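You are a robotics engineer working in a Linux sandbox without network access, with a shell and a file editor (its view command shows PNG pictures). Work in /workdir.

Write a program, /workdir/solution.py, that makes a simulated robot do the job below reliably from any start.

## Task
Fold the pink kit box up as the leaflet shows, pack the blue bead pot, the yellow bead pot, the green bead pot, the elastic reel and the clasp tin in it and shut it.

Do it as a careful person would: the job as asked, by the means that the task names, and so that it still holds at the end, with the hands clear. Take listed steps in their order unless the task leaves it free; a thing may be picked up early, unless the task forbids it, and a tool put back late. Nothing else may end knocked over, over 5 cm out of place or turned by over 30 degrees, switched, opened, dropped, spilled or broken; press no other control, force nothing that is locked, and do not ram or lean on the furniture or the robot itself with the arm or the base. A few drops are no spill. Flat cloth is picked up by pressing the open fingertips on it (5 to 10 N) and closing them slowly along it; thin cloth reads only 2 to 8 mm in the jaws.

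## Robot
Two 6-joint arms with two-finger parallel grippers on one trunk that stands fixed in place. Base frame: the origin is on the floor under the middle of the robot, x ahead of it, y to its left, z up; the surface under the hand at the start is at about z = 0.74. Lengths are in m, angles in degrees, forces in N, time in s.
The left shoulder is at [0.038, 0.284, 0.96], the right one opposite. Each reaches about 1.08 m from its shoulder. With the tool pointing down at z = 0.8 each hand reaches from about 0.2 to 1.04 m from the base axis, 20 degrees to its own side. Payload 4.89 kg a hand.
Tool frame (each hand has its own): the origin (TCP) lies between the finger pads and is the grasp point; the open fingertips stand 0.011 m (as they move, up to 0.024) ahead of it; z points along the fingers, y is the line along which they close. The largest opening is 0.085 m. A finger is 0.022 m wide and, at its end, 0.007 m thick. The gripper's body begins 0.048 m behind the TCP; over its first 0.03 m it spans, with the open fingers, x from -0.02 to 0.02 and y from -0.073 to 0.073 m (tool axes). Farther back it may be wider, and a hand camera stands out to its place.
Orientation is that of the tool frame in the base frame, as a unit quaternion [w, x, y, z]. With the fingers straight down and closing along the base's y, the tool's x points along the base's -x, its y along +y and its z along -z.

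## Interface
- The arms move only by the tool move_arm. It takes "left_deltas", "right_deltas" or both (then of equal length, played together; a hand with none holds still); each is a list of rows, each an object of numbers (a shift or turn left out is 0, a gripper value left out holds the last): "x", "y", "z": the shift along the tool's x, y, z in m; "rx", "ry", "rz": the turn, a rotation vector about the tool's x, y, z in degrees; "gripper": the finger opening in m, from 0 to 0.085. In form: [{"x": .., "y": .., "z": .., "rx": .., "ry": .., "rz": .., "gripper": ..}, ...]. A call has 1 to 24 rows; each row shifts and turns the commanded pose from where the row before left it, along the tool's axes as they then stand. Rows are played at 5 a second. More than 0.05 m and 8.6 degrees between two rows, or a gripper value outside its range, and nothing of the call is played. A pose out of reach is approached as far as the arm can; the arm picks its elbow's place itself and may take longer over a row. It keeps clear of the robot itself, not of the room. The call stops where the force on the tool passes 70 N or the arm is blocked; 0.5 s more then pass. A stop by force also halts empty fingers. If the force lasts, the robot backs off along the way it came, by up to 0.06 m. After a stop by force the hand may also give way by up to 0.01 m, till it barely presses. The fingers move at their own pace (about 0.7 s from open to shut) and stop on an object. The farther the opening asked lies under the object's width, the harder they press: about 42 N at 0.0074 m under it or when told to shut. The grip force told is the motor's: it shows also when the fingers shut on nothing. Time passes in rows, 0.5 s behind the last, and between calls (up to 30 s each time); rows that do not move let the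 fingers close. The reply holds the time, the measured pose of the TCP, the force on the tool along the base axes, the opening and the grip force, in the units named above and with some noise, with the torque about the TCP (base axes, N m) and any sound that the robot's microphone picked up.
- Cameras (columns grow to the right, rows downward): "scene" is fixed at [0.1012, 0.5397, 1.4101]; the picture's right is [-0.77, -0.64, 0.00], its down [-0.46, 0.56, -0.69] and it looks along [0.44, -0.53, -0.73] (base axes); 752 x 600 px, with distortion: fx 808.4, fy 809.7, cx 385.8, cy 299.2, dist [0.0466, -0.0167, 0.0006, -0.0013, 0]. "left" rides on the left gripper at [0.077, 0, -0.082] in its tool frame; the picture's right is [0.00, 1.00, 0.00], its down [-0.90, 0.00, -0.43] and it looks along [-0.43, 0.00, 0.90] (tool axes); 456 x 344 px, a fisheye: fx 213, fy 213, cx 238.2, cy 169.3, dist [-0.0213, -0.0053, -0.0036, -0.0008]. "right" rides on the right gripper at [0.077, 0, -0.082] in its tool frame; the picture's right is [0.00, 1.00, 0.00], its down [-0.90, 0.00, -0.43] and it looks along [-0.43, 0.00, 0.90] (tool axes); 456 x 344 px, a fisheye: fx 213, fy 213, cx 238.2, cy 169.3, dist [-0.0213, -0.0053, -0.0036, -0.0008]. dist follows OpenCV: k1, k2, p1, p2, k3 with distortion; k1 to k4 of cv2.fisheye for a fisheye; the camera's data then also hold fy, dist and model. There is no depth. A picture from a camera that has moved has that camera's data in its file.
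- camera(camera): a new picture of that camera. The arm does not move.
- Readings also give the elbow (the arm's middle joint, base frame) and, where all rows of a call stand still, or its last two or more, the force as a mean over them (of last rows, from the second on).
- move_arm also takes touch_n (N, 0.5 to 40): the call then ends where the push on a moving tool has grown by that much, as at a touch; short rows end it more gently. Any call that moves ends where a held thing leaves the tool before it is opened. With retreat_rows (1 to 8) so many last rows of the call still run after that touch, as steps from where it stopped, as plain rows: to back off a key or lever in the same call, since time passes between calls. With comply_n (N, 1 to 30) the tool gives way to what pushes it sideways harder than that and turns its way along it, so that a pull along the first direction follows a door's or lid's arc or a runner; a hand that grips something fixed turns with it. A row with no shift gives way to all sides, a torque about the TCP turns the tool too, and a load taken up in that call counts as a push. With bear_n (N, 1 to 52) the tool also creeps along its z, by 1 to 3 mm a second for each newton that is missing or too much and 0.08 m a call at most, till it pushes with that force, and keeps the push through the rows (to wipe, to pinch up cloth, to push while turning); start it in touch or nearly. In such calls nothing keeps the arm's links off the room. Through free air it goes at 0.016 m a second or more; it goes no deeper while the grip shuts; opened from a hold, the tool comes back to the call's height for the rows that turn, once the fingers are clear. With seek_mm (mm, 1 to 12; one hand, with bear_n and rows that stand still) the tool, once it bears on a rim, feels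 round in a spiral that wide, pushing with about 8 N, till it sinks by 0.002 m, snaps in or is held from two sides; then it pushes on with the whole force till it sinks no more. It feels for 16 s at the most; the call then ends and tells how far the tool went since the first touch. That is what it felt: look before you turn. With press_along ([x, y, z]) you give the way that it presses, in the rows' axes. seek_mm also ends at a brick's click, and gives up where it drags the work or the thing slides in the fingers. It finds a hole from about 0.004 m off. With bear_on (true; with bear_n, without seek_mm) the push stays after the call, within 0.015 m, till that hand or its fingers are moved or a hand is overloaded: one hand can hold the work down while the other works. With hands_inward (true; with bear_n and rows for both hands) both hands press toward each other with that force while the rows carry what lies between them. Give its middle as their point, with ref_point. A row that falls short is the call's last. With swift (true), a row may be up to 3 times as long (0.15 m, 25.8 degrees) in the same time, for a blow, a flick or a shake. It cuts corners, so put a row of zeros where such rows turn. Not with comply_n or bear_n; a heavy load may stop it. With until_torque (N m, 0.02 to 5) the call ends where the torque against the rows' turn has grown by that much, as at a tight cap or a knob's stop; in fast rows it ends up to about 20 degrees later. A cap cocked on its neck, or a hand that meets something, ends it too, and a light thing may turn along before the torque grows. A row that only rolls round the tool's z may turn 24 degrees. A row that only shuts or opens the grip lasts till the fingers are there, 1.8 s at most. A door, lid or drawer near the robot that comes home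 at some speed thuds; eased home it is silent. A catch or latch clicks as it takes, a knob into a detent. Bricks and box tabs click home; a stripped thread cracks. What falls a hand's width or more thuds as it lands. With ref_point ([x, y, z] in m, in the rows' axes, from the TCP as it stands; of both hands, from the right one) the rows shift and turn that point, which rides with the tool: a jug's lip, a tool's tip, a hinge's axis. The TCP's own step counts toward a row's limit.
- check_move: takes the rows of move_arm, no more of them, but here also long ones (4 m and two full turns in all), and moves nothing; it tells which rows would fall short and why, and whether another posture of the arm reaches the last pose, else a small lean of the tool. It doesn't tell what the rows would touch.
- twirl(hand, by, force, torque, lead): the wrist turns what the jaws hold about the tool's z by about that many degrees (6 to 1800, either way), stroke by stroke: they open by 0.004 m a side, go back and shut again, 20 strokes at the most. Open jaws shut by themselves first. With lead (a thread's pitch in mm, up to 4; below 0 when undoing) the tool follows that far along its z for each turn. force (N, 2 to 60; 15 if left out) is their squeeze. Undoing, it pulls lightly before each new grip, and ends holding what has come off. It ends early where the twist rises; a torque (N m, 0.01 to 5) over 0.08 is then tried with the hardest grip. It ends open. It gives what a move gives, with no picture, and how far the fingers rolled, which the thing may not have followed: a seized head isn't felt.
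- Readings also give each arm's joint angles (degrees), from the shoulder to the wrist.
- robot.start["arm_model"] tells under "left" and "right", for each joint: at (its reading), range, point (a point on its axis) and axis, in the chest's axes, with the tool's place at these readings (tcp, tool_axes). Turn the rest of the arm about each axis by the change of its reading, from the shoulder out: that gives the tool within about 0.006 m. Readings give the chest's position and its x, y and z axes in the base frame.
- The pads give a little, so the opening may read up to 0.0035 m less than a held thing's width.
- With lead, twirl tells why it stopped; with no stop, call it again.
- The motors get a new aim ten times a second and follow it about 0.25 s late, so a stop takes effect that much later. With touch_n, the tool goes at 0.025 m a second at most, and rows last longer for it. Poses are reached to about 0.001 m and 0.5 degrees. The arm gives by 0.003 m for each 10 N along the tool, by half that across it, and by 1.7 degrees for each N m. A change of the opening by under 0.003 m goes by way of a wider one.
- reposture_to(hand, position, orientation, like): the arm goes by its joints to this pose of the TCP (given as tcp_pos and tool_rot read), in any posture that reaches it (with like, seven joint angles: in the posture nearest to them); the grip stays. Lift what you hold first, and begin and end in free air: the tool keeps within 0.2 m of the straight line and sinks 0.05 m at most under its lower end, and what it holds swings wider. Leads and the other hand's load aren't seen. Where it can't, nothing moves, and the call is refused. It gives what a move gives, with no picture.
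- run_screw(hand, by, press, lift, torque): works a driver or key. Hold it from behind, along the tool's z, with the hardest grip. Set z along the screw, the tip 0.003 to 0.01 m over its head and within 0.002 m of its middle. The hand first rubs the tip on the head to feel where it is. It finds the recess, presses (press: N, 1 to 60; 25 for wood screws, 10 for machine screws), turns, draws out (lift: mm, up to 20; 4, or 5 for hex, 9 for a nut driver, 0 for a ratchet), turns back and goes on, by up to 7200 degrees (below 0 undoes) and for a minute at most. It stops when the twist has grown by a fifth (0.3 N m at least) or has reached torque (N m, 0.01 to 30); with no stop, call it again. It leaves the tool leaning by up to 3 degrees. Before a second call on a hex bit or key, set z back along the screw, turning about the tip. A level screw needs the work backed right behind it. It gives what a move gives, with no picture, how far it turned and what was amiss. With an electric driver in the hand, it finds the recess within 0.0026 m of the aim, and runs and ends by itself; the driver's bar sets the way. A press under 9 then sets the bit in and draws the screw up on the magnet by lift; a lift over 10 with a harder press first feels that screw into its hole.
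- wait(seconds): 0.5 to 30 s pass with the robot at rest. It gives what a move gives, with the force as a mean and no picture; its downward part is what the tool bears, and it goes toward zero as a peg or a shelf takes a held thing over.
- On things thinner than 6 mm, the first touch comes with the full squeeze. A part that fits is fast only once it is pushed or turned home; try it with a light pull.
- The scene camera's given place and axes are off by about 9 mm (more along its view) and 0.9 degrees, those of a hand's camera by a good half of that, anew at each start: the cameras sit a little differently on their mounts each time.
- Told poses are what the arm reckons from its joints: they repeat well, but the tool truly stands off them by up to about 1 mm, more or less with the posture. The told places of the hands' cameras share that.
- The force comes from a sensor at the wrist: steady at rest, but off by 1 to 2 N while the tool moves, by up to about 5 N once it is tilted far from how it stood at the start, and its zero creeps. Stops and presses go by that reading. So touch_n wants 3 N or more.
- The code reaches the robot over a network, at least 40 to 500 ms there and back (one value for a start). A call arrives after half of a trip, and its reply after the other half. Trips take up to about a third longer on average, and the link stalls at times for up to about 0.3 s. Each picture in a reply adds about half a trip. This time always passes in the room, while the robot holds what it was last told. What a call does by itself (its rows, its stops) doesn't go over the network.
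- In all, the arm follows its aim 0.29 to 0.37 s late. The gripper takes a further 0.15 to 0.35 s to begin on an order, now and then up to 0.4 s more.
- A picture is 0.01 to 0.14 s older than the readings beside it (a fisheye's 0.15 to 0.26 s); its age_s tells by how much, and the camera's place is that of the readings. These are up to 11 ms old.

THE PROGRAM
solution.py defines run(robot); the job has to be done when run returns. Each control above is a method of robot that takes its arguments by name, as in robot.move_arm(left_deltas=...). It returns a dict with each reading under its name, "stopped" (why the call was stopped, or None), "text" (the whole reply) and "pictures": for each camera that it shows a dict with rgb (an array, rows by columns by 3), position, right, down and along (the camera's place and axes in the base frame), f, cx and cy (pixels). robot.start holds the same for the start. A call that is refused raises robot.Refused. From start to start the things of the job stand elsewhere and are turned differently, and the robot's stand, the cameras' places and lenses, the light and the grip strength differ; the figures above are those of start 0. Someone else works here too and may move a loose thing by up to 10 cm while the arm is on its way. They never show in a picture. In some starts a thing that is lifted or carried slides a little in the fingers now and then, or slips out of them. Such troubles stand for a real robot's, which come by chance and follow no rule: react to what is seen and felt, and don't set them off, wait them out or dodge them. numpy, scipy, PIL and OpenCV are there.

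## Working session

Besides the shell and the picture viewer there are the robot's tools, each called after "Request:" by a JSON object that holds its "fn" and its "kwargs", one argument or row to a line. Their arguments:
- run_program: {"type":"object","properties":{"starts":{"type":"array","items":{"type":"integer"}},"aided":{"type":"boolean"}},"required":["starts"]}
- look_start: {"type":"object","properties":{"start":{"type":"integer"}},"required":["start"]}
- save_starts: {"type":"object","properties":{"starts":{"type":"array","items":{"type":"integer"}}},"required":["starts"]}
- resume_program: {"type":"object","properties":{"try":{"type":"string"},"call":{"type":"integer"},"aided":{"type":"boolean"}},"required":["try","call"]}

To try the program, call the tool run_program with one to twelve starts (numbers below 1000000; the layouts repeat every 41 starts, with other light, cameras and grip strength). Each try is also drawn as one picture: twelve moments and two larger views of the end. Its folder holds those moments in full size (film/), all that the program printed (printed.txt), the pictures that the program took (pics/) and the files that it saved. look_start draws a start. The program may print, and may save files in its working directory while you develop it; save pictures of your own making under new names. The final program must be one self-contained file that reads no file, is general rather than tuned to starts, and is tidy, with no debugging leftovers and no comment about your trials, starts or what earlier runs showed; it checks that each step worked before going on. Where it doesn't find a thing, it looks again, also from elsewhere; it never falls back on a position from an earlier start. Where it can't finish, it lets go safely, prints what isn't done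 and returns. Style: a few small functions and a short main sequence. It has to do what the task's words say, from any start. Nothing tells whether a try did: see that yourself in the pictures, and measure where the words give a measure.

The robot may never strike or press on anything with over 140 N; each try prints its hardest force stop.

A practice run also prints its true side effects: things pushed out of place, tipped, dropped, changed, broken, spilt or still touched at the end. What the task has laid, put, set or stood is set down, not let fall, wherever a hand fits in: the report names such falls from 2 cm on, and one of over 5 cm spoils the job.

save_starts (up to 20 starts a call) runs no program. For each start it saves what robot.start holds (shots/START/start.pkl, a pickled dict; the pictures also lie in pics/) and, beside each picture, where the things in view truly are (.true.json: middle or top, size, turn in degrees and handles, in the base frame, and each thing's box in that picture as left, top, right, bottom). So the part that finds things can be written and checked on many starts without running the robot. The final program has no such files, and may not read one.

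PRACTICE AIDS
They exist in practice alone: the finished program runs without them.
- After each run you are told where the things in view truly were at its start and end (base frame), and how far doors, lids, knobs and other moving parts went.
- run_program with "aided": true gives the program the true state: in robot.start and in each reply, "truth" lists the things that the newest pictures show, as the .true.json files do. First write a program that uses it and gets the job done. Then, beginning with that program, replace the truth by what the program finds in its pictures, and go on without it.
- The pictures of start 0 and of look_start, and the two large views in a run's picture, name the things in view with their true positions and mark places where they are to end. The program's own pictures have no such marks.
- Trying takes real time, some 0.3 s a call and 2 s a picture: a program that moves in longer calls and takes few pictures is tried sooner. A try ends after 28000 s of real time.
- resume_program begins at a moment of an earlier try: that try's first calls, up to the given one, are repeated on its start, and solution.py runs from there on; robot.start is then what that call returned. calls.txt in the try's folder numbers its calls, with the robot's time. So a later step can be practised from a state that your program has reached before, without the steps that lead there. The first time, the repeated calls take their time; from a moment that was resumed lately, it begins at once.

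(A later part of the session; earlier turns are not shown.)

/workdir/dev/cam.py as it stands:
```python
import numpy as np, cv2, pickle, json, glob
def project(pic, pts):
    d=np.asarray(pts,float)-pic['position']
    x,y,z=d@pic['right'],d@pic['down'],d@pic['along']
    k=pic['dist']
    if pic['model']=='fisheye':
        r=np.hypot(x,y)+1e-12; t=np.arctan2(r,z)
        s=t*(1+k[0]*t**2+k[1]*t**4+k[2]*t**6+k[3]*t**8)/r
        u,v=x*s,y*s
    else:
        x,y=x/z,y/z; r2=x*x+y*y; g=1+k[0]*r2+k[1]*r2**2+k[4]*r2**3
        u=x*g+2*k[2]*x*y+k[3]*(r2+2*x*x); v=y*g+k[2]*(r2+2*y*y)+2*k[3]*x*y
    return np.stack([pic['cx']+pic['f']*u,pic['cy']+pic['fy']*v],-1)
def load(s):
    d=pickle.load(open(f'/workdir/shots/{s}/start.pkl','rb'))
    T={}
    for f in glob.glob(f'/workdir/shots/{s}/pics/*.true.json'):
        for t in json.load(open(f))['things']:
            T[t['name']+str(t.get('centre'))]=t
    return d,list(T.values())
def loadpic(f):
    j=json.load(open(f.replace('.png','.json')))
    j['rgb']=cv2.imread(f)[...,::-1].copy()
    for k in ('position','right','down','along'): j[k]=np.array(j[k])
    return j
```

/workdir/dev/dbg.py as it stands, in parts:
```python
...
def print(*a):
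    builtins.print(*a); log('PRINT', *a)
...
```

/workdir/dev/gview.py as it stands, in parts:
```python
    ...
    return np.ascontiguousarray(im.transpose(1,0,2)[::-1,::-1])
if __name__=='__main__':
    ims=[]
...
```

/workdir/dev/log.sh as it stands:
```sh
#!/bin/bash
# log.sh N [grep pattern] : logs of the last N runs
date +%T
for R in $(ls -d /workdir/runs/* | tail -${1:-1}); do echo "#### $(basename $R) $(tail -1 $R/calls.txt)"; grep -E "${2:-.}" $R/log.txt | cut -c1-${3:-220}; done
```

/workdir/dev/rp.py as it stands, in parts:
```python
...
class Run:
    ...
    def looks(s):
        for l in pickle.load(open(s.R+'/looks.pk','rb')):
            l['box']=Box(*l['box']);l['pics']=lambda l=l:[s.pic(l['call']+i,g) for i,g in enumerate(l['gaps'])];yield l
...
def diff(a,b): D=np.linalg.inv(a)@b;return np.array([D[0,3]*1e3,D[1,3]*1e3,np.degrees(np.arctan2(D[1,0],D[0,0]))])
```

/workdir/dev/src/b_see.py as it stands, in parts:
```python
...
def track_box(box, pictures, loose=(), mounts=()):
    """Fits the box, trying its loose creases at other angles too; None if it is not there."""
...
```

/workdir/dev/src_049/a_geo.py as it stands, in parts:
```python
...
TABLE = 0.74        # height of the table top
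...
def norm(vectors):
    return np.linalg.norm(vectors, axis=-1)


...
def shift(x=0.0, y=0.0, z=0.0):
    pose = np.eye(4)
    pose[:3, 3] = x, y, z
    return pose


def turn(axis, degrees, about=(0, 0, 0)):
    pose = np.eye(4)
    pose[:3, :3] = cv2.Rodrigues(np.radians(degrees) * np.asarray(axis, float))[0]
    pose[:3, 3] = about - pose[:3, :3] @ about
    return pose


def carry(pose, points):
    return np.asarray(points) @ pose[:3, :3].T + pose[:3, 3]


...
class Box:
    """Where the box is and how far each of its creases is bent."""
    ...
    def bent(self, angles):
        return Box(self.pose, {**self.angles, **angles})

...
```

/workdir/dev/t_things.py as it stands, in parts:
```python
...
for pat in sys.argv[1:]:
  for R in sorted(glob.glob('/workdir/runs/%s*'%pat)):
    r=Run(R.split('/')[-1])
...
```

Request:
{"fn": "run_program", "kwargs": {
  "starts": [4,20,24,28,37,0],
  "aided": true
}}

```text
start 4: the program ran to its end; ended at 785 s after 351 calls; force stops 0; side effects: none; picture: runs/051_start4/film.png
truly, at the start (base frame, m): pink kit box middle [0.616, 0.07, 0.741], turned 111.0 degrees; bead pot middle [0.941, 0.058, 0.748], turned -154.0 degrees; pink kit box inside top [0.615, 0.069, 0.743], turned 111.0 degrees; bead pot middle [0.794, -0.042, 0.748], turned -111.0 degrees; bead pot middle [0.734, -0.108, 0.748], turned 148.0 degrees; elastic reel middle [0.589, -0.137, 0.748], turned -143.0 degrees; clasp tin middle [0.58, -0.227, 0.748], turned -7.0 degrees; pink kit box right side middle [0.58, 0.164, 0.741], turned to -0.0 degrees (shut 90.0, open 0.0); pink kit box right front ear middle [0.68, 0.203, 0.741], turned to -0.0 degrees (shut 90.0, open 0.0); pink kit box right back ear middle [0.481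, 0.126, 0.741], turned to 0.0 degrees (shut 90.0, open 0.0); pink kit box front wall middle [0.716, 0.108, 0.741], turned to -0.0 degrees (shut 90.0, open 0.0); leaflet middle [0.839, -0.254, 0.873], turned -124.0 degrees; pink kit box wall top middle [0.742, 0.118, 0.741], turned to -0.0 degrees (shut 90.0, open 0.0); pink kit box back wall middle [0.517, 0.031, 0.741], turned to -0.0 degrees (shut 90.0, open 0.0); pink kit box inner wall middle [0.768, 0.128, 0.741], turned to 0.0 degrees (shut 90.0, open 0.0); pink kit box right lid wing middle [0.386, 0.079, 0.741], turned to 0.0 degrees (shut 90.0, open 0.0)
truly, at the end (base frame, m): pink kit box middle [0.611, 0.078, 0.741], turned 117.0 degrees; pink kit box right side middle [0.576, 0.146, 0.767], turned to 89.7 degrees (shut 90.0, open 0.0); pink kit box right lid wing middle [0.575, 0.139, 0.769], turned to 91.2 degrees (shut 90.0, open 0.0)
truly, parts that move: pink kit box right side turns from 90 (shut) to 0 (open) degrees: -0 at the start, -0 to 148.3 on the way, 89.7 at the end; pink kit box right front ear turns from 90 (shut) to 0 (open) degrees: -0 at the start, -35.1 to 167.8 on the way, 89.6 at the end; pink kit box right back ear turns from 90 (shut) to 0 (open) degrees: 0 at the start, -35 to 168.3 on the way, 90 at the end; pink kit box front wall turns from 90 (shut) to 0 (open) degrees: -0 at the start, -0.1 to 90.5 on the way, 89.5 at the end; pink kit box wall top turns from 90 (shut) to 0 (open) degrees: -0 at the start, -0 to 97.8 on the way, 83.6 at the end; pink kit box back wall turns from 90 (shut) to 0 (open) degrees: -0 at the start, -0.1 to 90.5 on the way, 87.6 at the end; pink kit box inner wall turns from 90 (shut) to 0 (open) degrees: 0 at the start, 0 to 100 on the way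, 95.5 at the end; pink kit box right lid wing turns from 90 (shut) to 0 (open) degrees: 0 at the start, 0 to 152.6 on the way, 91.2 at the end
blue bead pot packed: the fingers missed the blue bead pot
lid shut: stopped in row 11 (right hand): the force on the tool changed by as much as was asked; the commanded pose now lies on the row's line, as far along as the tool got
The box is packed and shut.

start 20: the program ran to its end; ended at 1020 s after 407 calls; force stops 1, the hardest at 70 N; side effects: none; picture: runs/051_start20/film.png
truly, at the start (base frame, m): pink kit box middle [0.374, -0.128, 0.741], turned 157.0 degrees; bead pot middle [0.583, 0.01, 0.748], turned -156.0 degrees; pink kit box inside top [0.373, -0.13, 0.743], turned 157.0 degrees; bead pot middle [0.67, 0.179, 0.748], turned 4.0 degrees; bead pot middle [0.522, 0.073, 0.748], turned -93.0 degrees; elastic reel middle [0.588, -0.11, 0.748], turned -115.0 degrees; clasp tin middle [0.596, -0.256, 0.748], turned 135.0 degrees; leaflet middle [0.781, -0.103, 0.873], turned -90.0 degrees; orange t-shirt middle [0.487, 0.324, 0.77], its own corners (two of the hem, then the upper outer ends) [[0.505, 0.316, 0.745], [0.471, 0.375, 0.745], [0.449, 0.411, 0.749], [0.553, 0.251, 0.745]], the middle of its top edge [0.487, 0.439, 0.745], 24% lying open; pink kit box inner wall middle [0.437, 0.023, 0.741], turned to -0.0 degrees (shut 90.0, open 0.0); pink kit box left front ear middle [0.509, -0.068, 0.741], turned to -0.0 degrees (shut 90.0, open 0.0); pink kit box wall top middle [0.426, -0.003, 0.741], turned to -0.0 degrees (shut 90.0, open 0.0); grey basket middle [0.48, 0.34, 0.76], turned -90.0 degrees; pink kit box front wall middle [0.415, -0.029, 0.741], turned to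 -0.0 degrees (shut 90.0, open 0.0); pink kit box left back ear middle [0.427, -0.265, 0.741], turned to 0.0 degrees (shut 90.0, open 0.0); pink kit box right front ear middle [0.322, 0.01, 0.741], turned to -0.0 degrees (shut 90.0, open 0.0)
truly, at the end (base frame, m): orange t-shirt middle [0.487, 0.324, 0.77], its own corners (two of the hem, then the upper outer ends) [[0.505, 0.316, 0.745], [0.471, 0.375, 0.745], [0.449, 0.411, 0.749], [0.553, 0.251, 0.745]], the middle of its top edge [0.487, 0.439, 0.745], 24% lying open; grey basket middle [0.48, 0.34, 0.76], turned -90.0 degrees; pink kit box back wall middle [0.447, -0.172, 0.767], turned to 87.6 degrees (shut 90.0, open 0.0)
truly, parts that move: pink kit box inner wall turns from 90 (shut) to 0 (open) degrees: -0 at the start, -0 to 100.8 on the way, 96.8 at the end; pink kit box left front ear turns from 90 (shut) to 0 (open) degrees: -0 at the start, -44.1 to 166.8 on the way, 89.6 at the end; pink kit box wall top turns from 90 (shut) to 0 (open) degrees: -0 at the start, -0 to 97.3 on the way, 82.3 at the end; pink kit box front wall turns from 90 (shut) to 0 (open) degrees: -0 at the start, -0 to 90.5 on the way, 89.5 at the end; pink kit box left back ear turns from 90 (shut) to 0 (open) degrees: 0 at the start, -44.1 to 169.7 on the way, 90 at the end; pink kit box right front ear turns from 90 (shut) to 0 (open) degrees: -0 at the start, -28 to 169.3 on the way, 89.6 at the end; pink kit box left lid wing turns from 90 (shut) to 0 (open) degrees: 0 at the start, 0 to 152.4 on the way, 91 at the end; pink kit box lid turns from 90 (shut) to 0 (open) degrees: -0 at the start, -1 to 94.8 on the way, 94.8 at the end
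right side up: stopped in row 9 (right hand): the force on the tool passed its limit at 70 N (the readings are from after the stop); the commanded pose is now the measured one
lid shut: stopped in row 11 (right hand): the force on the tool changed by as much as was asked; the commanded pose now lies on the row's line, as far along as the tool got
lid shut: the lid rests at 104 degrees
The box is packed and shut.

start 24: the program ran to its end; ended at 905 s after 379 calls; force stops 0; side effects: none; picture: runs/051_start24/film.png
truly, at the start (base frame, m): pink kit box middle [0.723, 0.017, 0.741], turned 142.0 degrees; bead pot middle [0.955, 0.126, 0.748], turned -141.0 degrees; pink kit box inside top [0.722, 0.015, 0.743], turned 142.0 degrees; bead pot middle [0.96, -0.017, 0.748], turned 66.0 degrees; bead pot middle [0.878, -0.056, 0.748], turned -97.0 degrees; elastic reel middle [0.836, -0.129, 0.748], turned -118.0 degrees; clasp tin middle [0.786, -0.219, 0.748], turned -24.0 degrees; pink kit box right front ear middle [0.709, 0.164, 0.741], turned to -0.0 degrees (shut 90.0, open 0.0); pink kit box right side middle [0.643, 0.08, 0.741], turned to -0.0 degrees (shut 90.0, open 0.0); pink kit box front wall middle [0.789, 0.101, 0.741], turned to -0.0 degrees (shut 90.0, open 0.0); pink kit box wall top middle [0.806, 0.123, 0.741], turned to -0.0 degrees (shut 90.0, open 0.0); pink kit box inner wall middle [0.824, 0.145, 0.741], turned to 0.0 degrees (shut 90.0, open 0.0); pink kit box left lid wing middle [0.663, -0.206, 0.741], turned to 0.0 degrees (shut 90.0, open 0.0); pink kit box right back ear middle [0.577, -0.004, 0.741], turned to 0.0 degrees (shut 90.0, open 0.0); pink kit box lid flap middle [0.534, -0.223, 0.741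], turned to -0.0 degrees (shut 90.0, open 0.0); pink kit box lid middle [0.594, -0.147, 0.741], turned to 0.0 degrees (shut 90.0, open 0.0)
truly, at the end (base frame, m): 
truly, parts that move: pink kit box right front ear turns from 90 (shut) to 0 (open) degrees: -0 at the start, -27.9 to 169.1 on the way, 89.6 at the end; pink kit box right side turns from 90 (shut) to 0 (open) degrees: -0 at the start, -0 to 146.6 on the way, 89.6 at the end; pink kit box front wall turns from 90 (shut) to 0 (open) degrees: -0 at the start, -0.1 to 90.5 on the way, 89.5 at the end; pink kit box wall top turns from 90 (shut) to 0 (open) degrees: -0 at the start, -0 to 97.6 on the way, 83 at the end; pink kit box inner wall turns from 90 (shut) to 0 (open) degrees: 0 at the start, 0 to 100 on the way, 96.1 at the end; pink kit box left lid wing turns from 90 (shut) to 0 (open) degrees: 0 at the start, 0 to 153.6 on the way, 91.8 at the end; pink kit box right back ear turns from 90 (shut) to 0 (open) degrees: 0 at the start, -27.9 to 170.4 on the way, 89.4 at the end; pink kit box lid flap turns from 90 (shut) to 0 (open) degrees: -0 at the start, -0 to 142.6 on the way, 86.2 at the end
yellow bead pot packed: something is in the way of the yellow bead pot
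yellow bead pot packed: something is in the way of the yellow bead pot
lid shut: stopped in row 11 (right hand): the force on the tool changed by as much as was asked; the commanded pose now lies on the row's line, as far along as the tool got
The box is packed and shut.

start 28: the program ran to its end; ended at 781 s after 316 calls; force stops 0; side effects: none; picture: runs/051_start28/film.png
truly, at the start (base frame, m): pink kit box middle [0.363, -0.027, 0.741], turned 172.0 degrees; bead pot middle [0.592, 0.108, 0.748], turned 180.0 degrees; pink kit box inside top [0.363, -0.029, 0.743], turned 172.0 degrees; bead pot middle [0.61, -0.055, 0.748], turned 173.0 degrees; bead pot middle [0.7, 0.228, 0.748], turned -138.0 degrees; elastic reel middle [0.583, -0.134, 0.748], turned 122.0 degrees; clasp tin middle [0.573, -0.219, 0.748], turned 37.0 degrees; leaflet middle [0.782, -0.041, 0.873], turned -98.0 degrees; orange t-shirt middle [0.487, 0.424, 0.77], its own corners (two of the hem, then the upper outer ends) [[0.505, 0.417, 0.745], [0.471, 0.475, 0.745], [0.449, 0.511, 0.749], [0.553, 0.351, 0.745]], the middle of its top edge [0.487, 0.539, 0.745], 24% lying open; pink kit box left lid wing middle [0.426, -0.249, 0.741], turned to 0.0 degrees (shut 90.0, open 0.0); pink kit box left back ear middle [0.45, -0.146, 0.741], turned to 0.0 degrees (shut 90.0, open 0.0); grey basket middle [0.48, 0.44, 0.76], turned -90.0 degrees; pink kit box left front ear middle [0.478, 0.066, 0.741], turned to -0.0 degrees (shut 90.0, open 0.0); pink kit box inner wall middle [0.385, 0.135, 0.741], turned to -0.0 degrees (shut 90.0, open 0.0); pink kit box left side middle [0.464, -0.04, 0.741], turned to -0.0 degrees (shut 90.0, open 0.0); pink kit box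 wall top middle [0.381, 0.107, 0.741], turned to -0.0 degrees (shut 90.0, open 0.0)
truly, at the end (base frame, m): orange t-shirt middle [0.487, 0.424, 0.77], its own corners (two of the hem, then the upper outer ends) [[0.505, 0.417, 0.745], [0.471, 0.475, 0.745], [0.449, 0.511, 0.749], [0.553, 0.351, 0.745]], the middle of its top edge [0.487, 0.539, 0.745], 24% lying open; grey basket middle [0.48, 0.44, 0.76], turned -90.0 degrees; pink kit box wall top middle [0.459, 0.104, 0.792], turned to 82.4 degrees (shut 90.0, open 0.0); pink kit box front wall middle [0.46, 0.107, 0.767], turned to 89.5 degrees (shut 90.0, open 0.0); pink kit box inner wall middle [0.458, 0.1, 0.768], turned to 96.7 degrees (shut 90.0, open 0.0); pink kit box lid flap middle [0.458, 0.095, 0.769], turned to 86.6 degrees (shut 90.0, open 0.0)
truly, parts that move: pink kit box left lid wing turns from 90 (shut) to 0 (open) degrees: 0 at the start, 0 to 151.8 on the way, 90.7 at the end; pink kit box left back ear turns from 90 (shut) to 0 (open) degrees: 0 at the start, -29.5 to 168.1 on the way, 90 at the end; pink kit box left front ear turns from 90 (shut) to 0 (open) degrees: -0 at the start, -29.5 to 167.1 on the way, 89.6 at the end; pink kit box inner wall turns from 90 (shut) to 0 (open) degrees: -0 at the start, -0 to 100.1 on the way, 96.7 at the end; pink kit box left side turns from 90 (shut) to 0 (open) degrees: -0 at the start, -0 to 147.1 on the way, 89.7 at the end; pink kit box wall top turns from 90 (shut) to 0 (open) degrees: -0 at the start, -0 to 97.7 on the way, 82.4 at the end; pink kit box front wall turns from 90 (shut) to 0 (open) degrees: -0 at the start, -0.1 to 90.5 on the way, 89.5 at the end; pink kit box lid turns from 90 (shut) to 0 (open) degrees: -0 at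 the start, -0 to 93.1 on the way, 93.1 at the end
The box is packed and shut.

start 37: the program ran to its end; ended at 774 s after 360 calls; force stops 0; side effects: none; picture: runs/051_start37/film.png
truly, at the start (base frame, m): pink kit box middle [0.501, -0.122, 0.741], turned -11.0 degrees; bead pot middle [0.661, 0.161, 0.748], turned -144.0 degrees; pink kit box inside top [0.502, -0.12, 0.743], turned -11.0 degrees; bead pot middle [0.693, -0.056, 0.748], turned -82.0 degrees; bead pot middle [0.655, 0.009, 0.748], turned -157.0 degrees; elastic reel middle [0.612, 0.24, 0.748], turned 8.0 degrees; clasp tin middle [0.683, -0.16, 0.748], turned 101.0 degrees; pink kit box lid flap middle [0.558, 0.178, 0.741], turned to 0.0 degrees (shut 90.0, open 0.0); orange t-shirt middle [0.537, 0.424, 0.77], its own corners (two of the hem, then the upper outer ends) [[0.555, 0.416, 0.745], [0.521, 0.475, 0.745], [0.499, 0.511, 0.749], [0.603, 0.351, 0.745]], the middle of its top edge [0.537, 0.539, 0.745], 24% lying open; pink kit box front wall middle [0.482, -0.227, 0.741], turned to -0.0 degrees (shut 90.0, open 0.0); pink kit box wall top middle [0.476, -0.255, 0.741], turned to -0.0 degrees (shut 90.0, open 0.0); pink kit box inner wall middle [0.471, -0.282, 0.741], turned to -0.0 degrees (shut 90.0, open 0.0); pink kit box right front ear middle [0.581, -0.246, 0.741], turned to -0.0 degrees (shut 90.0, open 0.0); pink kit box right lid wing middle [0.63, 0.069, 0.741], turned to 0.0 degrees (shut 90.0, open 0.0); grey basket middle [0.53, 0.44, 0.76], turned -90.0 degrees; pink kit box lid middle [0.54, 0.083, 0.741], turned to 0.0 degrees (shut 90.0, open 0.0)
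truly, at the end (base frame, m): pink kit box middle [0.425, -0.149, 0.741], turned -14.0 degrees; bead pot middle [0.435, -0.121, 0.751], turned 172.0 degrees; pink kit box inside top [0.426, -0.148, 0.743], turned -14.0 degrees; bead pot middle [0.468, -0.156, 0.751], turned -87.0 degrees; bead pot middle [0.384, -0.135, 0.751], turned -127.0 degrees; elastic reel middle [0.415, -0.19, 0.751], turned 1.0 degrees; clasp tin middle [0.683, -0.18, 0.748], turned 109.0 degrees; orange t-shirt middle [0.537, 0.424, 0.77], its own corners (two of the hem, then the upper outer ends) [[0.555, 0.416, 0.745], [0.521, 0.475, 0.745], [0.499, 0.511, 0.749], [0.603, 0.351, 0.745]], the middle of its top edge [0.537, 0.539, 0.745], 24% lying open; grey basket middle [0.53, 0.44, 0.76], turned -90.0 degrees; pink kit box wall top middle [0.406, -0.225, 0.792], turned to 83.3 degrees (shut 90.0, open 0.0); pink kit box front wall middle [0.405, -0.228, 0.767], turned to 89.5 degrees (shut 90.0, open 0.0); pink kit box inner wall middle [0.407, -0.222, 0.768], turned to 95.8 degrees (shut 90.0, open 0.0); pink kit box lid flap middle [0.483, 0.079, 0.884], turned to 73.0 degrees (shut 90.0, open 0.0); pink kit box right side middle [0.499, -0.168, 0.767], turned to 89.7 degrees (shut 90.0, open 0.0); pink kit box left lid wing middle [0.398, 0.036, 0.836], turned to 88.1 degrees (shut 90.0, open 0.0); pink kit box left side middle [0.351, -0.13, 0.767], turned to 89.8 degrees (shut 90.0, open 0.0)
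truly, parts that move: pink kit box lid flap turns from 90 (shut) to 0 (open) degrees: 0 at the start, 0 to 144 on the way, 73 at the end; pink kit box front wall turns from 90 (shut) to 0 (open) degrees: -0 at the start, -0.2 to 90.5 on the way, 89.5 at the end; pink kit box wall top turns from 90 (shut) to 0 (open) degrees: -0 at the start, -0 to 97.8 on the way, 83.3 at the end; pink kit box inner wall turns from 90 (shut) to 0 (open) degrees: -0 at the start, -0 to 100.7 on the way, 95.8 at the end; pink kit box right front ear turns from 90 (shut) to 0 (open) degrees: -0 at the start, -27.9 to 168.8 on the way, 89.6 at the end; pink kit box right lid wing turns from 90 (shut) to 0 (open) degrees: 0 at the start, 0 to 150.5 on the way, 89.9 at the end; pink kit box lid turns from 90 (shut) to 0 (open) degrees: 0 at the start, -1.2 to 14.1 on the way, -0 at the end; pink kit box left lid wing turns from 90 (shut) to 0 (open) degrees: 0 at the start, 0 to 147.6 on the way, 88.1 at the end
clasp tin packed: something is in the way of the clasp tin
clasp tin packed: something is in the way of the clasp tin
clasp tin packed: something is in the way of the clasp tin
clasp tin packed: something is in the way of the clasp tin
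clasp tin packed: something is in the way of the clasp tin
Not done: clasp tin packed, lid shut

start 0: the program ran to its end; ended at 873 s after 359 calls; force stops 0; side effects: none; picture: runs/051_start0/film.png
truly, at the start (base frame, m): pink kit box middle [0.415, 0.101, 0.741], turned 146.0 degrees; bead pot middle [0.607, 0.204, 0.748], turned -14.0 degrees; pink kit box inside top [0.414, 0.1, 0.743], turned 146.0 degrees; bead pot middle [0.581, 0.005, 0.748], turned -115.0 degrees; bead pot middle [0.568, -0.076, 0.748], turned 145.0 degrees; elastic reel middle [0.49, -0.17, 0.748], turned -113.0 degrees; clasp tin middle [0.523, -0.245, 0.748], turned -84.0 degrees; pink kit box left front ear middle [0.559, 0.133, 0.741], turned to -0.0 degrees (shut 90.0, open 0.0); leaflet middle [0.782, -0.011, 0.873], turned -100.0 degrees; pink kit box inner wall middle [0.507, 0.236, 0.741], turned to 0.0 degrees (shut 90.0, open 0.0); pink kit box wall top middle [0.491, 0.213, 0.741], turned to -0.0 degrees (shut 90.0, open 0.0); pink kit box front wall middle [0.475, 0.19, 0.741], turned to -0.0 degrees (shut 90.0, open 0.0); pink kit box left side middle [0.499, 0.044, 0.741], turned to -0.0 degrees (shut 90.0, open 0.0); pink kit box left lid wing middle [0.372, -0.125, 0.741], turned to 0.0 degrees (shut 90.0, open 0.0); pink kit box left back ear middle [0.439, -0.043, 0.741], turned to 0.0 degrees (shut 90.0, open 0.0); orange t-shirt middle [0.487, 0.424, 0.77], its own corners (two of the hem, then the upper outer ends) [[0.505, 0.416, 0.745], [0.471, 0.475, 0.745], [0.449, 0.511, 0.749], [0.553, 0.351, 0.745]], the middle of its top edge [0.487, 0.539, 0.745], 24% lying open
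truly, at the end (base frame, m): orange t-shirt middle [0.487, 0.424, 0.77], its own corners (two of the hem, then the upper outer ends) [[0.505, 0.416, 0.745], [0.471, 0.475, 0.745], [0.449, 0.511, 0.749], [0.553, 0.351, 0.745]], the middle of its top edge [0.487, 0.539, 0.745], 24% lying open; grey basket middle [0.48, 0.44, 0.76], turned -90.0 degrees; pink kit box wall top middle [0.494, 0.22, 0.792], turned to 83.4 degrees (shut 90.0, open 0.0); pink kit box front wall middle [0.495, 0.224, 0.767], turned to 89.5 degrees (shut 90.0, open 0.0); pink kit box inner wall middle [0.493, 0.217, 0.768], turned to 95.7 degrees (shut 90.0, open 0.0); pink kit box right side middle [0.397, 0.17, 0.767], turned to 89.6 degrees (shut 90.0, open 0.0); pink kit box lid middle [0.468, 0.139, 0.79], turned to 93.7 degrees (shut 90.0, open 0.0); pink kit box left side middle [0.543, 0.122, 0.767], turned to 89.6 degrees (shut 90.0, open 0.0)
truly, parts that move: pink kit box left front ear turns from 90 (shut) to 0 (open) degrees: -0 at the start, -32.1 to 168.1 on the way, 89.6 at the end; pink kit box inner wall turns from 90 (shut) to 0 (open) degrees: 0 at the start, 0 to 100.2 on the way, 95.7 at the end; pink kit box wall top turns from 90 (shut) to 0 (open) degrees: -0 at the start, -0 to 96.2 on the way, 83.4 at the end; pink kit box front wall turns from 90 (shut) to 0 (open) degrees: -0 at the start, -0.1 to 90.5 on the way, 89.5 at the end; pink kit box left side turns from 90 (shut) to 0 (open) degrees: -0 at the start, -0 to 147.7 on the way, 89.6 at the end; pink kit box left lid wing turns from 90 (shut) to 0 (open) degrees: 0 at the start, 0 to 151.6 on the way, 90.5 at the end; pink kit box left back ear turns from 90 (shut) to 0 (open) degrees: 0 at the start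, -32 to 168 on the way, 87.6 at the end; pink kit box right front ear turns from 90 (shut) to 0 (open) degrees: -0 at the start, -32.4 to 169.2 on the way, 89.6 at the end
lid shut: stopped in row 11 (right hand): the force on the tool changed by as much as was asked; the commanded pose now lies on the row's line, as far along as the tool got
The box is packed and shut.
```

```bash
cd /workdir; bash dev/log.sh 6 'PRINT|RESCUE|FAIL|settle|passed its|reach|heard|parked|Error|^0\.|end real' 170; grep '\[' /tmp/mock.txt | sed 's/^\([0-9]*\) [^[]*/\1 /'
```

```text
17:51:27
#### 051_start0 359 872.4 s move_arm
  [119] ['roll_front'] heard: click, click
  138 settle 2.0 -> [ 0.8  0.3 -0.9] [ 1.4 -1.   1. ]
  154 settle 1.8 -> [-0.5  0.4 -0.3] [-1.2  1.3  0. ]
  194 settle 2.2 -> [-0.2 -0.9  0.4] [ 1.  -0.5  1.9]
  294 settle 1.5 -> [1.  0.3 1. ]
PRINT lid shut: stopped in row 11 (right hand): the force on the tool changed by as much as was asked; the commanded pose now lies on the row's line, as far along as the 
  RESCUE lid 41 20.0
  327 settle 1.6 -> [0.1 0.  1.3] [-0.4 -1.  -1.1]
   peek 357 parked lid=93.7 flap=86.1 lw=90.5 rw=89.7 ls=89.6 rs=89.6 fw=89.5 box [470. 146.] l F[ 0.  -0.4 -0.1] r F[ 0.3  0.4 -0.8]
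  [358] ['park'] right hand out of reach, approached as far as the arm can: row 10 (row 10: joint 3 at its end (1 is at the shoulder); short by 0.024 m and 0.0 degrees)
0.2571015558101507
0.25640070202712023
PRINT The box is packed and shut.
end real 1534 17:22:55
#### 051_start20 407 1020.1 s move_arm
  [25] ['make_room'] stopped in row 9 (right hand): the force on the tool passed its limit at 70 N (the readings are from after the stop); the commanded pose is now the m
PRINT right side up: stopped in row 9 (right hand): the force on the tool passed its limit at 70 N (the readings are from after the stop); the commanded pose is now the m
  80 settle 1.7 -> [-1.7 -0.2  0.4] [-0.4 -1.2 -0.9]
  149 settle 1.6 -> [-0.5  1.  -0. ] [1.  0.8 1. ]
  [156] ['roll_front'] heard: click, click
  RESCUE flap 54 74.8
  243 settle 1.5 -> [-0.  -1.4  0.3] [-0.2  0.5  0.4]
  317 lookFAIL err[-0.2 -2.5  1.2]
  RESCUE look 317
PRINT lid shut: stopped in row 11 (right hand): the force on the tool changed by as much as was asked; the commanded pose now lies on the row's line, as far along as the 
  RESCUE left wing 54 91.1
  341 lookFAIL err[ 1.1 -2.  -0.1] bw=91/46 lid=41/20 lw=91/91
  RESCUE back wall 91 45.5
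  RESCUE lid 41 20.5
  RESCUE look 341
PRINT lid shut: the lid rests at 104 degrees
  RESCUE lid 116 93.2
  RESCUE lid 111 94.8
   peek 405 parked bw=87.6 lid=94.8 lw=91.0 box [470. -93.] l F[-0.6 -0.1 -0.5] r F[-0.9  0.9 -0.1]
  [406] ['park'] right hand out of reach, approached as far as the arm can: row 10 (row 10: joint 3 at its end (1 is at the shoulder); short by 0.025 m and 0.0 degrees)
0.25601156223889576
0.2554039545504338
PRINT The box is packed and shut.
end real 1574 17:24:21
#### 051_start24 379 904.4 s move_arm
  97 settle 1.5 -> [-0.6 -0.   0. ] [ 1.  -0.2  1.3]
  [128] ['roll_front'] heard: click, click
  147 settle 1.6 -> [-0.1 -0.6  0.4] [ 1.3 -1.   0.3]
  192 settle 2.3 -> [-0.4 -0.3  0. ] [0.8 0.6 2.1]
  233 settle 2.2 -> [-0.4 -0.2 -2. ]
  240 settle 1.8 -> [-0.4 -1.4 -1. ]
  245 settle 1.9 -> [-0.  -1.  -1.6]
PRINT yellow bead pot packed: something is in the way of the yellow bead pot
  RESCUE back wall 48 35.8
  264 settle 1.6 -> [ 0.4 -0.5  1.6]
PRINT yellow bead pot packed: something is in the way of the yellow bead pot
  279 settle 2.4 -> [-1.   0.6 -2. ]
  330 settle 1.7 -> [-0.1 -1.4 -0.9] [-0.5 -0.3  0.6]
PRINT lid shut: stopped in row 11 (right hand): the force on the tool changed by as much as was asked; the commanded pose now lies on the row's line, as far along as the 
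  RESCUE flap 72 58.2
  RESCUE lid 39 20.4
  347 settle 1.7 -> [-0.4  0.4  1.5] [-0.1 -1.1 -0.5]
   peek 377 parked box [657.  37.] l F[-1.2  1.2 -1.1] r F[-0.4  0.5 -0.5]
  [378] ['park'] right hand out of reach, approached as far as the arm can: row 10 (row 10: joint 3 at its end (1 is at the shoulder); short by 0.023 m and 0.0 degrees)
0.2552175934374432
0.25480221741578324
PRINT The box is packed and shut.
end real 1552 17:23:10
#### 051_start28 316 781.2 s move_arm
  49 settle 1.6 -> [-0.  -0.5  0.4] [-0.4  0.5 -1.3]
  94 settle 1.9 -> [ 0.4 -0.5  0.4] [ 1.4  0.8 -0.8]
  [113] ['roll_front'] heard: click, click
  121 settle 1.7 -> [-1.1  1.  -0.8]
  148 settle 2.2 -> [-0.8  1.1  1.9] [-0.1 -0.8  0.5]
  203 settle 1.8 -> [-0.4 -0.6  0.6] [0.3 1.  1.5]
  RESCUE lid 110 93.1
   peek 314 parked flap=86.6 fw=89.5 box [445.  26.] l F[-0.5  0.5  0.3] r F[0.5 0.  1.3]
  [315] ['park'] right hand out of reach, approached as far as the arm can: row 10 (row 10: joint 3 at its end (1 is at the shoulder); short by 0.024 m and 0.0 degrees)
0.2574086439885033
0.25720143856518385
PRINT The box is packed and shut.
end real 1344 17:23:11
#### 051_start37 360 773.6 s move_arm
  101 settle 1.5 -> [ 0.9  1.  -0.6] [-0.7 -0.6  0.4]
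  [121] ['roll_front'] heard: click, click
  144 settle 1.8 -> [ 1.2 -0.7 -0.9] [-0.2 -0.3  1.1]
  184 settle 2.3 -> [ 0.9 -0.3 -0.1] [-1.9  0.3  1.3]
  241 settle 1.5 -> [-0.9  1.  -0.8]
  255 settle 2.3 -> [-1.8  1.4  0.4]
PRINT clasp tin packed: something is in the way of the clasp tin
  291 lookFAIL err[-1.8  8.4 -2.5]
  RESCUE look 291
PRINT clasp tin packed: something is in the way of the clasp tin
PRINT clasp tin packed: something is in the way of the clasp tin
  327 lookFAIL err[-0.9 10.2 -1.1]
  RESCUE look 327
PRINT clasp tin packed: something is in the way of the clasp tin
  351 settle 1.9 -> [-0.1  1.9  0.6]
PRINT clasp tin packed: something is in the way of the clasp tin
   peek 358 parked flap=73.0 lw=88.1 ls=89.8 rs=89.7 fw=89.5 box [ 425. -149.] l F[ 0.1 -0.2 -0.1] r F[0.4 0.2 0.3]
  [359] ['park'] right hand out of reach, approached as far as the arm can: row 10 (row 10: joint 3 at its end (1 is at the shoulder); short by 0.024 m and 0.0 degrees)
0.256600623537824
0.2565000779726979
PRINT Not done: clasp tin packed, lid shut
end real 1344 17:23:09
#### 051_start4 351 785.4 s move_arm
  50 settle 1.7 -> [ 0.6 -0.2 -0.1] [-1.1  0.9 -0.7]
  RESCUE right side 71 84.0
  RESCUE right back ear 76 88.4
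  88 settle 1.8 -> [ 0.8 -1.5  0.9] [-0.1  0.   0.2]
  101 settle 2.6 -> [ 2.1  0.9 -1. ] [ 0.2 -0.2  0.2]
  113 settle 2.0 -> [-1.9  0.1  0.8]
  [131] ['roll_front'] heard: click, click
  139 settle 1.8 -> [ 1.3  0.  -1.2]
  166 settle 1.6 -> [-0.7  0.6 -1.5] [-0.1 -0.1  0.1]
  196 settle 2.1 -> [-0.5 -0.6  0.4] [-0.1  0.2  2. ]
  RESCUE back wall 48 35.0
PRINT blue bead pot packed: the fingers missed the blue bead pot
  227 lookFAIL err[0.3 1.2 0.1] bw=35/35
  RESCUE look 227
  239 settle 1.6 -> [ 0.7 -1.2  0.8]
  249 settle 1.6 -> [ 0.3 -0.  -1.5]
PRINT lid shut: stopped in row 11 (right hand): the force on the tool changed by as much as was asked; the commanded pose now lies on the row's line, as far along as the 
  RESCUE lid 28 41.6
  RESCUE flap 69 56.3
  317 lookFAIL err[ 0.8 -0.7  0.3] lid=42/20 flap=56/56
  RESCUE lid 42 19.5
  RESCUE look 317
   peek 349 parked rw=91.2 rs=89.7 box [611.  78.] l F[ 1.   0.  -0.3] r F[-0.1 -0.4  0.4]
  [350] ['park'] right hand out of reach, approached as far as the arm can: row 10 (row 10: joint 3 at its end (1 is at the shoulder); short by 0.024 m and 0.0 degrees)
0.25730785063810246
0.2568045365642906
PRINT The box is packed and shut.
end real 1298 17:24:34
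0 [bwup FAIL 334] [lid shut FAIL 335]
8 [bwup FAIL 1507] [lid shut FAIL 1508]
10 [yellow sp-9]
13 [flap in c51]
15 [front wall up c47] rwi(-2,-7,-5)
16 [yellow c128] [clasp tin packed sp-4]
21 [Rwing in c48] fi(5,-4,20) [bwup c49 sp4]
24 [bwup c51 sp3]
26 [bwup FAIL 915] [lid shut FAIL 917]
31 [front wall up c47] fi(-2,0,5)
35 [clasp tin packed c92 sp-0 roll172] [lid shut sp-0 roll172]
36 [front wall up c48]
37 [flap in sp-28]
```

```bash
cd /workdir
for s in 28 0 24; do echo "## $s"; sed -n '/== lid shut/,/PRINT/p' runs/051_start$s/log.txt | grep -E 'peek' | head -11 | cut -c4-150 | sed 's/ [lr]s=[0-9.]*//g; s/ fw=[0-9.]*//'; done
echo "## 37"; sed -n '/== clasp tin/,$p' runs/051_start37/log.txt | head -8 | cut -c1-130; grep lower runs/051_start37/moves.txt | sed -n '7,12p' | cut -c1-120
echo "## 24"; sed -n '/== yellow/,$p' runs/051_start24/log.txt | head -9 | cut -c1-130; grep lower runs/051_start24/moves.txt | sed -n '3,4p'| cut -c1-120
echo "## 20";  grep -E '^2[1-6] ' runs/051_start20/moves.txt | cut -c1-120
echo "## 4"; sed -n '/== blue/,/PRINT/p' runs/051_start4/log.txt | cut -c1-130; grep -E '^22[2-6] ' runs/051_start4/moves.txt | cut -c1-120
```

```text
## 28
peek 288  bw=36.9 lid=2.3 flap=72.4 lw=90.7 rw=87.2 box [444.  26.] l F[-3.2  2.1 16.3] r F[ 0.6 -0.7  2.9]
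peek 290  bw=83.9 lid=9.2 flap=72.4 rw=87.2 box [444.  26.] l F[-2.4  2.8 15.3] r F[ 0.5 -0.9  1.7]
peek 292  bw=90.5 lid=47.3 flap=80.3 rw=87.2 box [444.  26.] l F[-3.2  3.5 15.3] r F[-0.6 -1.6  3.6]
peek 294  bw=90.5 lid=47.4 flap=73.7 rw=87.2 box [444.  26.] l F[-1.1  0.7  0.7] r F[-0.2 -1.3  2.8]
peek 296  bw=90.5 lid=68.2 flap=73.6 rw=87.7 box [445.  27.] l F[-0.9  0.8  0.4] r F[ 0.6 -0.7  3.2]
peek 298  bw=90.4 lid=68.3 flap=101.6 lw=90.7 rw=87.7 box [445.  27.] l F[-1.1  2.6  0.1] r F[ 0.6 -1.   3.5]
peek 300  bw=90.0 lid=77.5 flap=102.1 lw=90.7 rw=87.8 box [445.  26.] l F[-0.5  2.4  0.2] r F[-0.8 -1.1  4.1]
peek 302  bw=90.0 lid=77.7 flap=96.5 rw=87.8 box [445.  26.] l F[-0.7  0.9 -0.1] r F[ 0.2 -1.   2.7]
peek 304  bw=89.6 lid=92.8 flap=87.3 rw=87.9 box [445.  26.] l F[-0.9  0.5  0. ] r F[ 0.6 -0.5  2. ]
peek 307  bw=87.5 lid=93.1 flap=86.6 rw=87.9 box [445.  26.] l F[-0.8  1.2 -0.4] r F[ 0.1 -0.2  1.3]
peek 311 end bw=87.5 lid=93.1 flap=86.6 lw=90.7 rw=87.9 box [445.  26.] l F[-1.   1.7  0. ] r F[ 0.5 -0.6  1.4]
## 0
peek 314  lid=2.7 flap=72.4 lw=90.6 rw=89.7 box [468. 143.] l F[-4.6  0.2 20. ] r F[ 1.1  0.  -1.1]
peek 316  lid=9.4 flap=72.4 rw=89.7 box [468. 143.] l F[-3.   1.2 19. ] r F[-0.7 -0.4 -0.8]
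peek 318  lid=42.4 flap=67.6 rw=89.7 box [468. 143.] l F[0.7 0.1 1. ] r F[0.6 0.4 0. ]
peek 319 end lid=42.4 flap=67.6 rw=89.7 box [468. 143.] l F[0.7 0.1 1. ] r F[0.6 0.4 0. ]
## 24
peek 334  lid=2.4 flap=72.8 lw=91.9 rw=88.6 box [654.  35.] l F[-4.5  1.2 11.5] r F[ 0.7  0.6 -0.9]
peek 336  bw=83.6 lid=9.6 flap=72.8 rw=88.6 box [654.  35.] l F[-3.9  1.8 11.5] r F[ 0.  -0.1 -0.8]
peek 338  bw=90.5 lid=43.1 flap=67.7 rw=88.6 box [656.  35.] l F[-2.5  2.   1.4] r F[-0.6  0.2  0.7]
peek 339 end bw=90.5 lid=43.0 flap=67.7 rw=88.6 box [656.  35.] l F[-2.5  2.   1.4] r F[-0.6  0.2  0.7]
## 37
== clasp tin packed  call 265 t 600 real 1076
  265 choose left spin 0 at [25.2  5.5] | other tip [  3.6 -23.6  26.7] lean [ 0. -2.] yaw -161 | cost 0.9 (0.0s)
  267 look err[-0.2  9.5 -0.4] moved[ 0.3 11.7 -0.1] cla:2
  270 choose left spin 0 at [0.  4.7] | other tip [  3.6 -24.8  26.7] lean [ 0. -2.] yaw -161 | cost 7.2 (0.0s)
  273 look err[ 0.1 -1.2 -0.9] moved[  0.4 -10.7  -0.5]
  [275] ['pack', 'lower'] stopped in row 4 (left hand): the force on the tool changed by as much as was asked; the commanded pose 
  [279] ['pack', 'lower'] stopped in row 9 (left hand): the force on the tool changed by as much as was asked; the commanded pose 
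PRINT clasp tin packed: something is in the way of the clasp tin
261 594.3 pack>lower l5 F[-0.2  0.5  0.2] g0.0425 r0 F[0.2 0.6 0.5] g0.0000
262 597.0 pack>lower l9 F[-0.2 -0.1  1.3] g0.0425 r0 F[ 0.2  0.5 -0.5] g0.0000
274 617.0 pack>lower l5 F[-0.2  0.  -0.2] g0.0508 r0 F[-0.1  0.3  0.4] g0.0000
275 618.3 pack>lower l9 F[-0.4 -0.3  1.2] g0.0508 r0 F[0.1 0.2 0.2] g0.0000
278 624.8 pack>lower l5 F[-0.4  0.1  0. ] g0.0508 r0 F[0.1 0.2 0.2] g0.0000
279 627.3 pack>lower l9 F[-0.1 -0.1  0.9] g0.0508 r0 F[ 0.3  0.3 -0.1] g0.0000
## 24
== yellow bead pot packed  call 229 t 596 real 1080
  229 choose left spin 0 at [-27.6 -14.5] | other tip [-2.3 36.8 16.7] lean [-0. 18.] yaw 70 | cost 2.4 (0.0s)
  231 look err[ 1.9  2.3 -0.2] yel:1
  233 settle 2.2 -> [-0.4 -0.2 -2. ]
  235 choose left spin 0 at [4.3 0.4] | other tip [-2.3 36.8 16.7] lean [-0. 18.] yaw 70 | cost 127.2 (0.0s)
  238 look err[ 2.2  2.9 -0.7] bw=48/37
  240 settle 1.8 -> [-0.4 -1.4 -1. ]
  [241] ['pack', 'lower'] stopped in row 5 (left hand): the force on the tool changed by as much as was asked; the commanded pose 
  245 settle 1.9 -> [-0.  -1.  -1.6]
239 615.4 pack>lower l5 F[-4.1 -2.5 -3.5] g0.0368 r0 F[ 0.8  0.5 -1. ] g0.0000
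241 619.0 pack>lower l9 F[-3.3 -2.4 -2. ] g0.0368 r0 F[ 0.6  0.5 -0.9] g0.0000
## 20
21 39.5 make_room>begin>travel l0 F[-0.1  0.1 -0.3] g0.0000 r14 F[ 0.2  0.4 -0.3] g0.0000
23 42.4 make_room>land>land l0 F[ 0.  -0.1 -0.7] g0.0000 r5 F[0.2 0.1 0. ] g0.0000
24 44.4 make_room>land>land l0 F[ 0.3  0.4 -0.6] g0.0000 r5 F[-0.4  0.4  0.4] g0.0000
25 47.0 make_room l0 F[-0.1  0.  -0.1] g0.0000 r11 F[-1.4  0.3  2.5] g0.0000
26 48.8 let_go>lift l0 F[ 0.2  0.2 -0.6] g0.0000 r4 F[-0.1  0.4 -0.3] g0.0000
## 4
== blue bead pot packed  call 218 t 531 real 902
  219 choose left spin 0 at [-17.  -28.9] | other tip [ 0.  29.8 10. ] lean [-0. 27.] yaw 90 | cost 2.0 (0.1s)
  221 look err[0.3 1.2 0.1] bw=48/35 blu:1
  RESCUE back wall 48 35.0
PRINT blue bead pot packed: the fingers missed the blue bead pot
222 540.5 pick>land>land l5 F[ 0.3 -0.2 -0.4] g0.0588 r0 F[ 0.2 -0.3  0.6] g0.0000
223 542.3 pick>land>land l5 F[ 0.1 -0.3 -0.4] g0.0588 r0 F[ 0.1 -0.1  0.6] g0.0000
224 543.7 pack>pick>grip l1 F[ 0.1 -0.3 -0.4] g0.0248 r0 F[ 0.2 -0.2  0.5] g0.0000
225 545.4 let_go>lift l4 F[ 0.5 -0.1 -0.7] g0.0248 r0 F[ 0.2 -0.9  0.8] g0.0000
```

```bash
cd /workdir/dev; cat > t_items.py <<'EOF'
from rp import *
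for n in sys.argv[1:]:
    r=Run(n);print(n);last=None
    for l in r.looks():
        b=l['truth'].get('pink kit box')
        if not b: continue
        F=np.linalg.inv(shift(*b['centre'][:2],TABLE)@turn(Z,b['yaw']))
        its=sorted({t['name'][0]+str((carry(F,t['centre'])*1e3).round().astype(int)) for t in l['items'] if abs(carry(F,t['centre']))[:2].max()<.09})
        s=' '.join(its).replace('  ',' ').replace('[ ','[')
        if its and s!=last: print('  ',l['call'],s)
        last=s
EOF
python3 t_items.py 051_start37 | head -11; for s in 0 4 20 24 28; do python3 t_items.py 051_start$s | tail -1; done
```

```text
051_start37
   216 b[8 36 107]
   224 b[3 30 11]
   230 b[3 30 11] b[42 16 107]
   237 b[3 30 11] b[43 4 11]
   246 b[3 30 11] b[-44 11 107] b[43 4 11]
   253 b[3 30 11] b[-43  4 11] b[43 4 11]
   260 b[3 30 11] b[-43  4 11] b[43 4 11] e[3 -40 115]
   267 b[3 30 11] b[-43  4 11] b[43 4 11] e[0 -42 11]
   273 b[3 30 11] b[-43  4 11] b[43 4 11] c[0 57 109] e[0 -42 11]
   282 b[3 30 11] b[-43  4 11] b[43 4 11] e[0 -42 11]
   321 b[0 4 11] b[-43  3 11] b[45 3 11] c[-2 47 11] e[2 -36 11]
   313 b[0 4 11] b[-42  3 11] b[43 6 11] c[0 44 11] e[-1 -42 11]
   337 b[1 -3 11] b[-41 10 11] b[45 5 11] c[0 48 11] e[1 -47 11]
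   344 b[1 6 11] b[-46  5 11] b[44 5 11] c[1 43 11] e[2 -45 11]
   282 b[1 3 11] b[-42  6 11] b[45 5 11] c[0 49 11] e[0 -42 11]
```

```bash
cd /workdir/dev; sed -n '/== back wall up/,/== yellow/p' ../runs/051_start37/log.txt | grep look | cut -c1-120; cat > t_pose.py <<'EOF'
"""pose errors of plain looks, by stage"""
from rp import *
import rp
from collections import defaultdict
def go(pats,prep=lambda b:b,only=None,tag=''):
    E=defaultdict(list)
    for pat in pats:
      for R in sorted(glob.glob('/workdir/runs/%s*'%pat)):
        r=Run(R.split('/')[-1]);st=sorted((s['call'],g) for g,s in r.states.items())
        for l in r.looks():
            b=l['truth'].get('pink kit box');goal=[g for c,g in st if c<l['call']][-1]
            key='pack' if 'packed' in goal else 'ear' if 'ear' in goal else goal.replace('right ','').replace('left ','')
            if not b or l['loose'] or (only and key not in only): continue
            T=shift(*b['centre'][:2],TABLE)@turn(Z,b['yaw']);ps=l['pics']()
            if key=='pack' and len(ps)==1 and norm((ps[0].told-T)[:2,3])>.16: continue
            box=track_box(prep(Box(T@shift(.003,-.003),l['box'].angles)),ps)
            E[key+str(len(ps))].append((abs(diff(T,box.pose)) if box else np.full(3,99.),R.split('start')[1]+':%d'%l['call']))
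    for k,v in E.items():
        e=np.array([x[0] for x in v]);print(tag,k,len(e),'med',np.median(e,0),'max',e.max(0),[x[1] for x in v if x[0][:2].max()>3.5])
if __name__=='__main__':
    fix=lambda b:b.bent({'back wall':37}) if b.angles['back wall']==48 else b
    go(sys.argv[1:],fix)
EOF
time python3 t_pose.py 051
```

```text
  198 look err[-0.5  0.9 -0.4] bw=22/?
  207 look err[-0.1  1.3  0.1] iw=97/96 bw=37/?
  210 look err[  6.3  31.1 -22.4] moved[  6.5  29.8 -22.5] bw=48/? blu:1
  216 look err[ 2.5 25.  -9.8] moved[-1.2 -7.1 12.6] bw=48/38
 side up2 19 med [0.8 0.8 0.3] max [1.5 1.9 0.8] []
 ear2 24 med [0.6 0.7 0.2] max [1.7 1.6 0.5] []
 front wall up1 2 med [0.7 0.7 0.2] max [1.2 0.8 0.2] []
 front wall up2 8 med [0.6 0.5 0.1] max [0.8 1.  0.8] []
 inner wall rolled over2 6 med [0.2 1.2 0.1] max [1.4 2.5 0.2] []
 wing in1 5 med [0.5 0.5 0.5] max [1.7 4.3 0.6] ['20:161']
 wing in2 17 med [1.3 0.6 0.4] max [3.  2.  0.8] []
 flap in1 4 med [0.7 1.1 0.4] max [2.1 1.7 0.5] []
 flap in2 10 med [1.5 0.9 0.4] max [2.6 5.7 1.1] ['24:175']
 back wall creased2 6 med [0.5 0.3 0.3] max [3.2 1.4 0.5] []
 back wall up2 6 med [0.6 0.4 0.3] max [2.3 1.  0.4] []
 pack1 46 med [0.6 1.  0.3] max [3.  5.1 1.1] ['20:260', '28:214', '4:293']
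 lid shut2 10 med [0.6 0.5 0.3] max [1.8 1.6 0.6] []
 side up1 8 med [0.5 0.3 0.5] max [1.4 1.7 0.7] []
 pack2 7 med [0.5 1.6 0.5] max [3.1 3.  1.4] []
real	2m10.229s
user	2m9.658s
sys	0m0.327s
```

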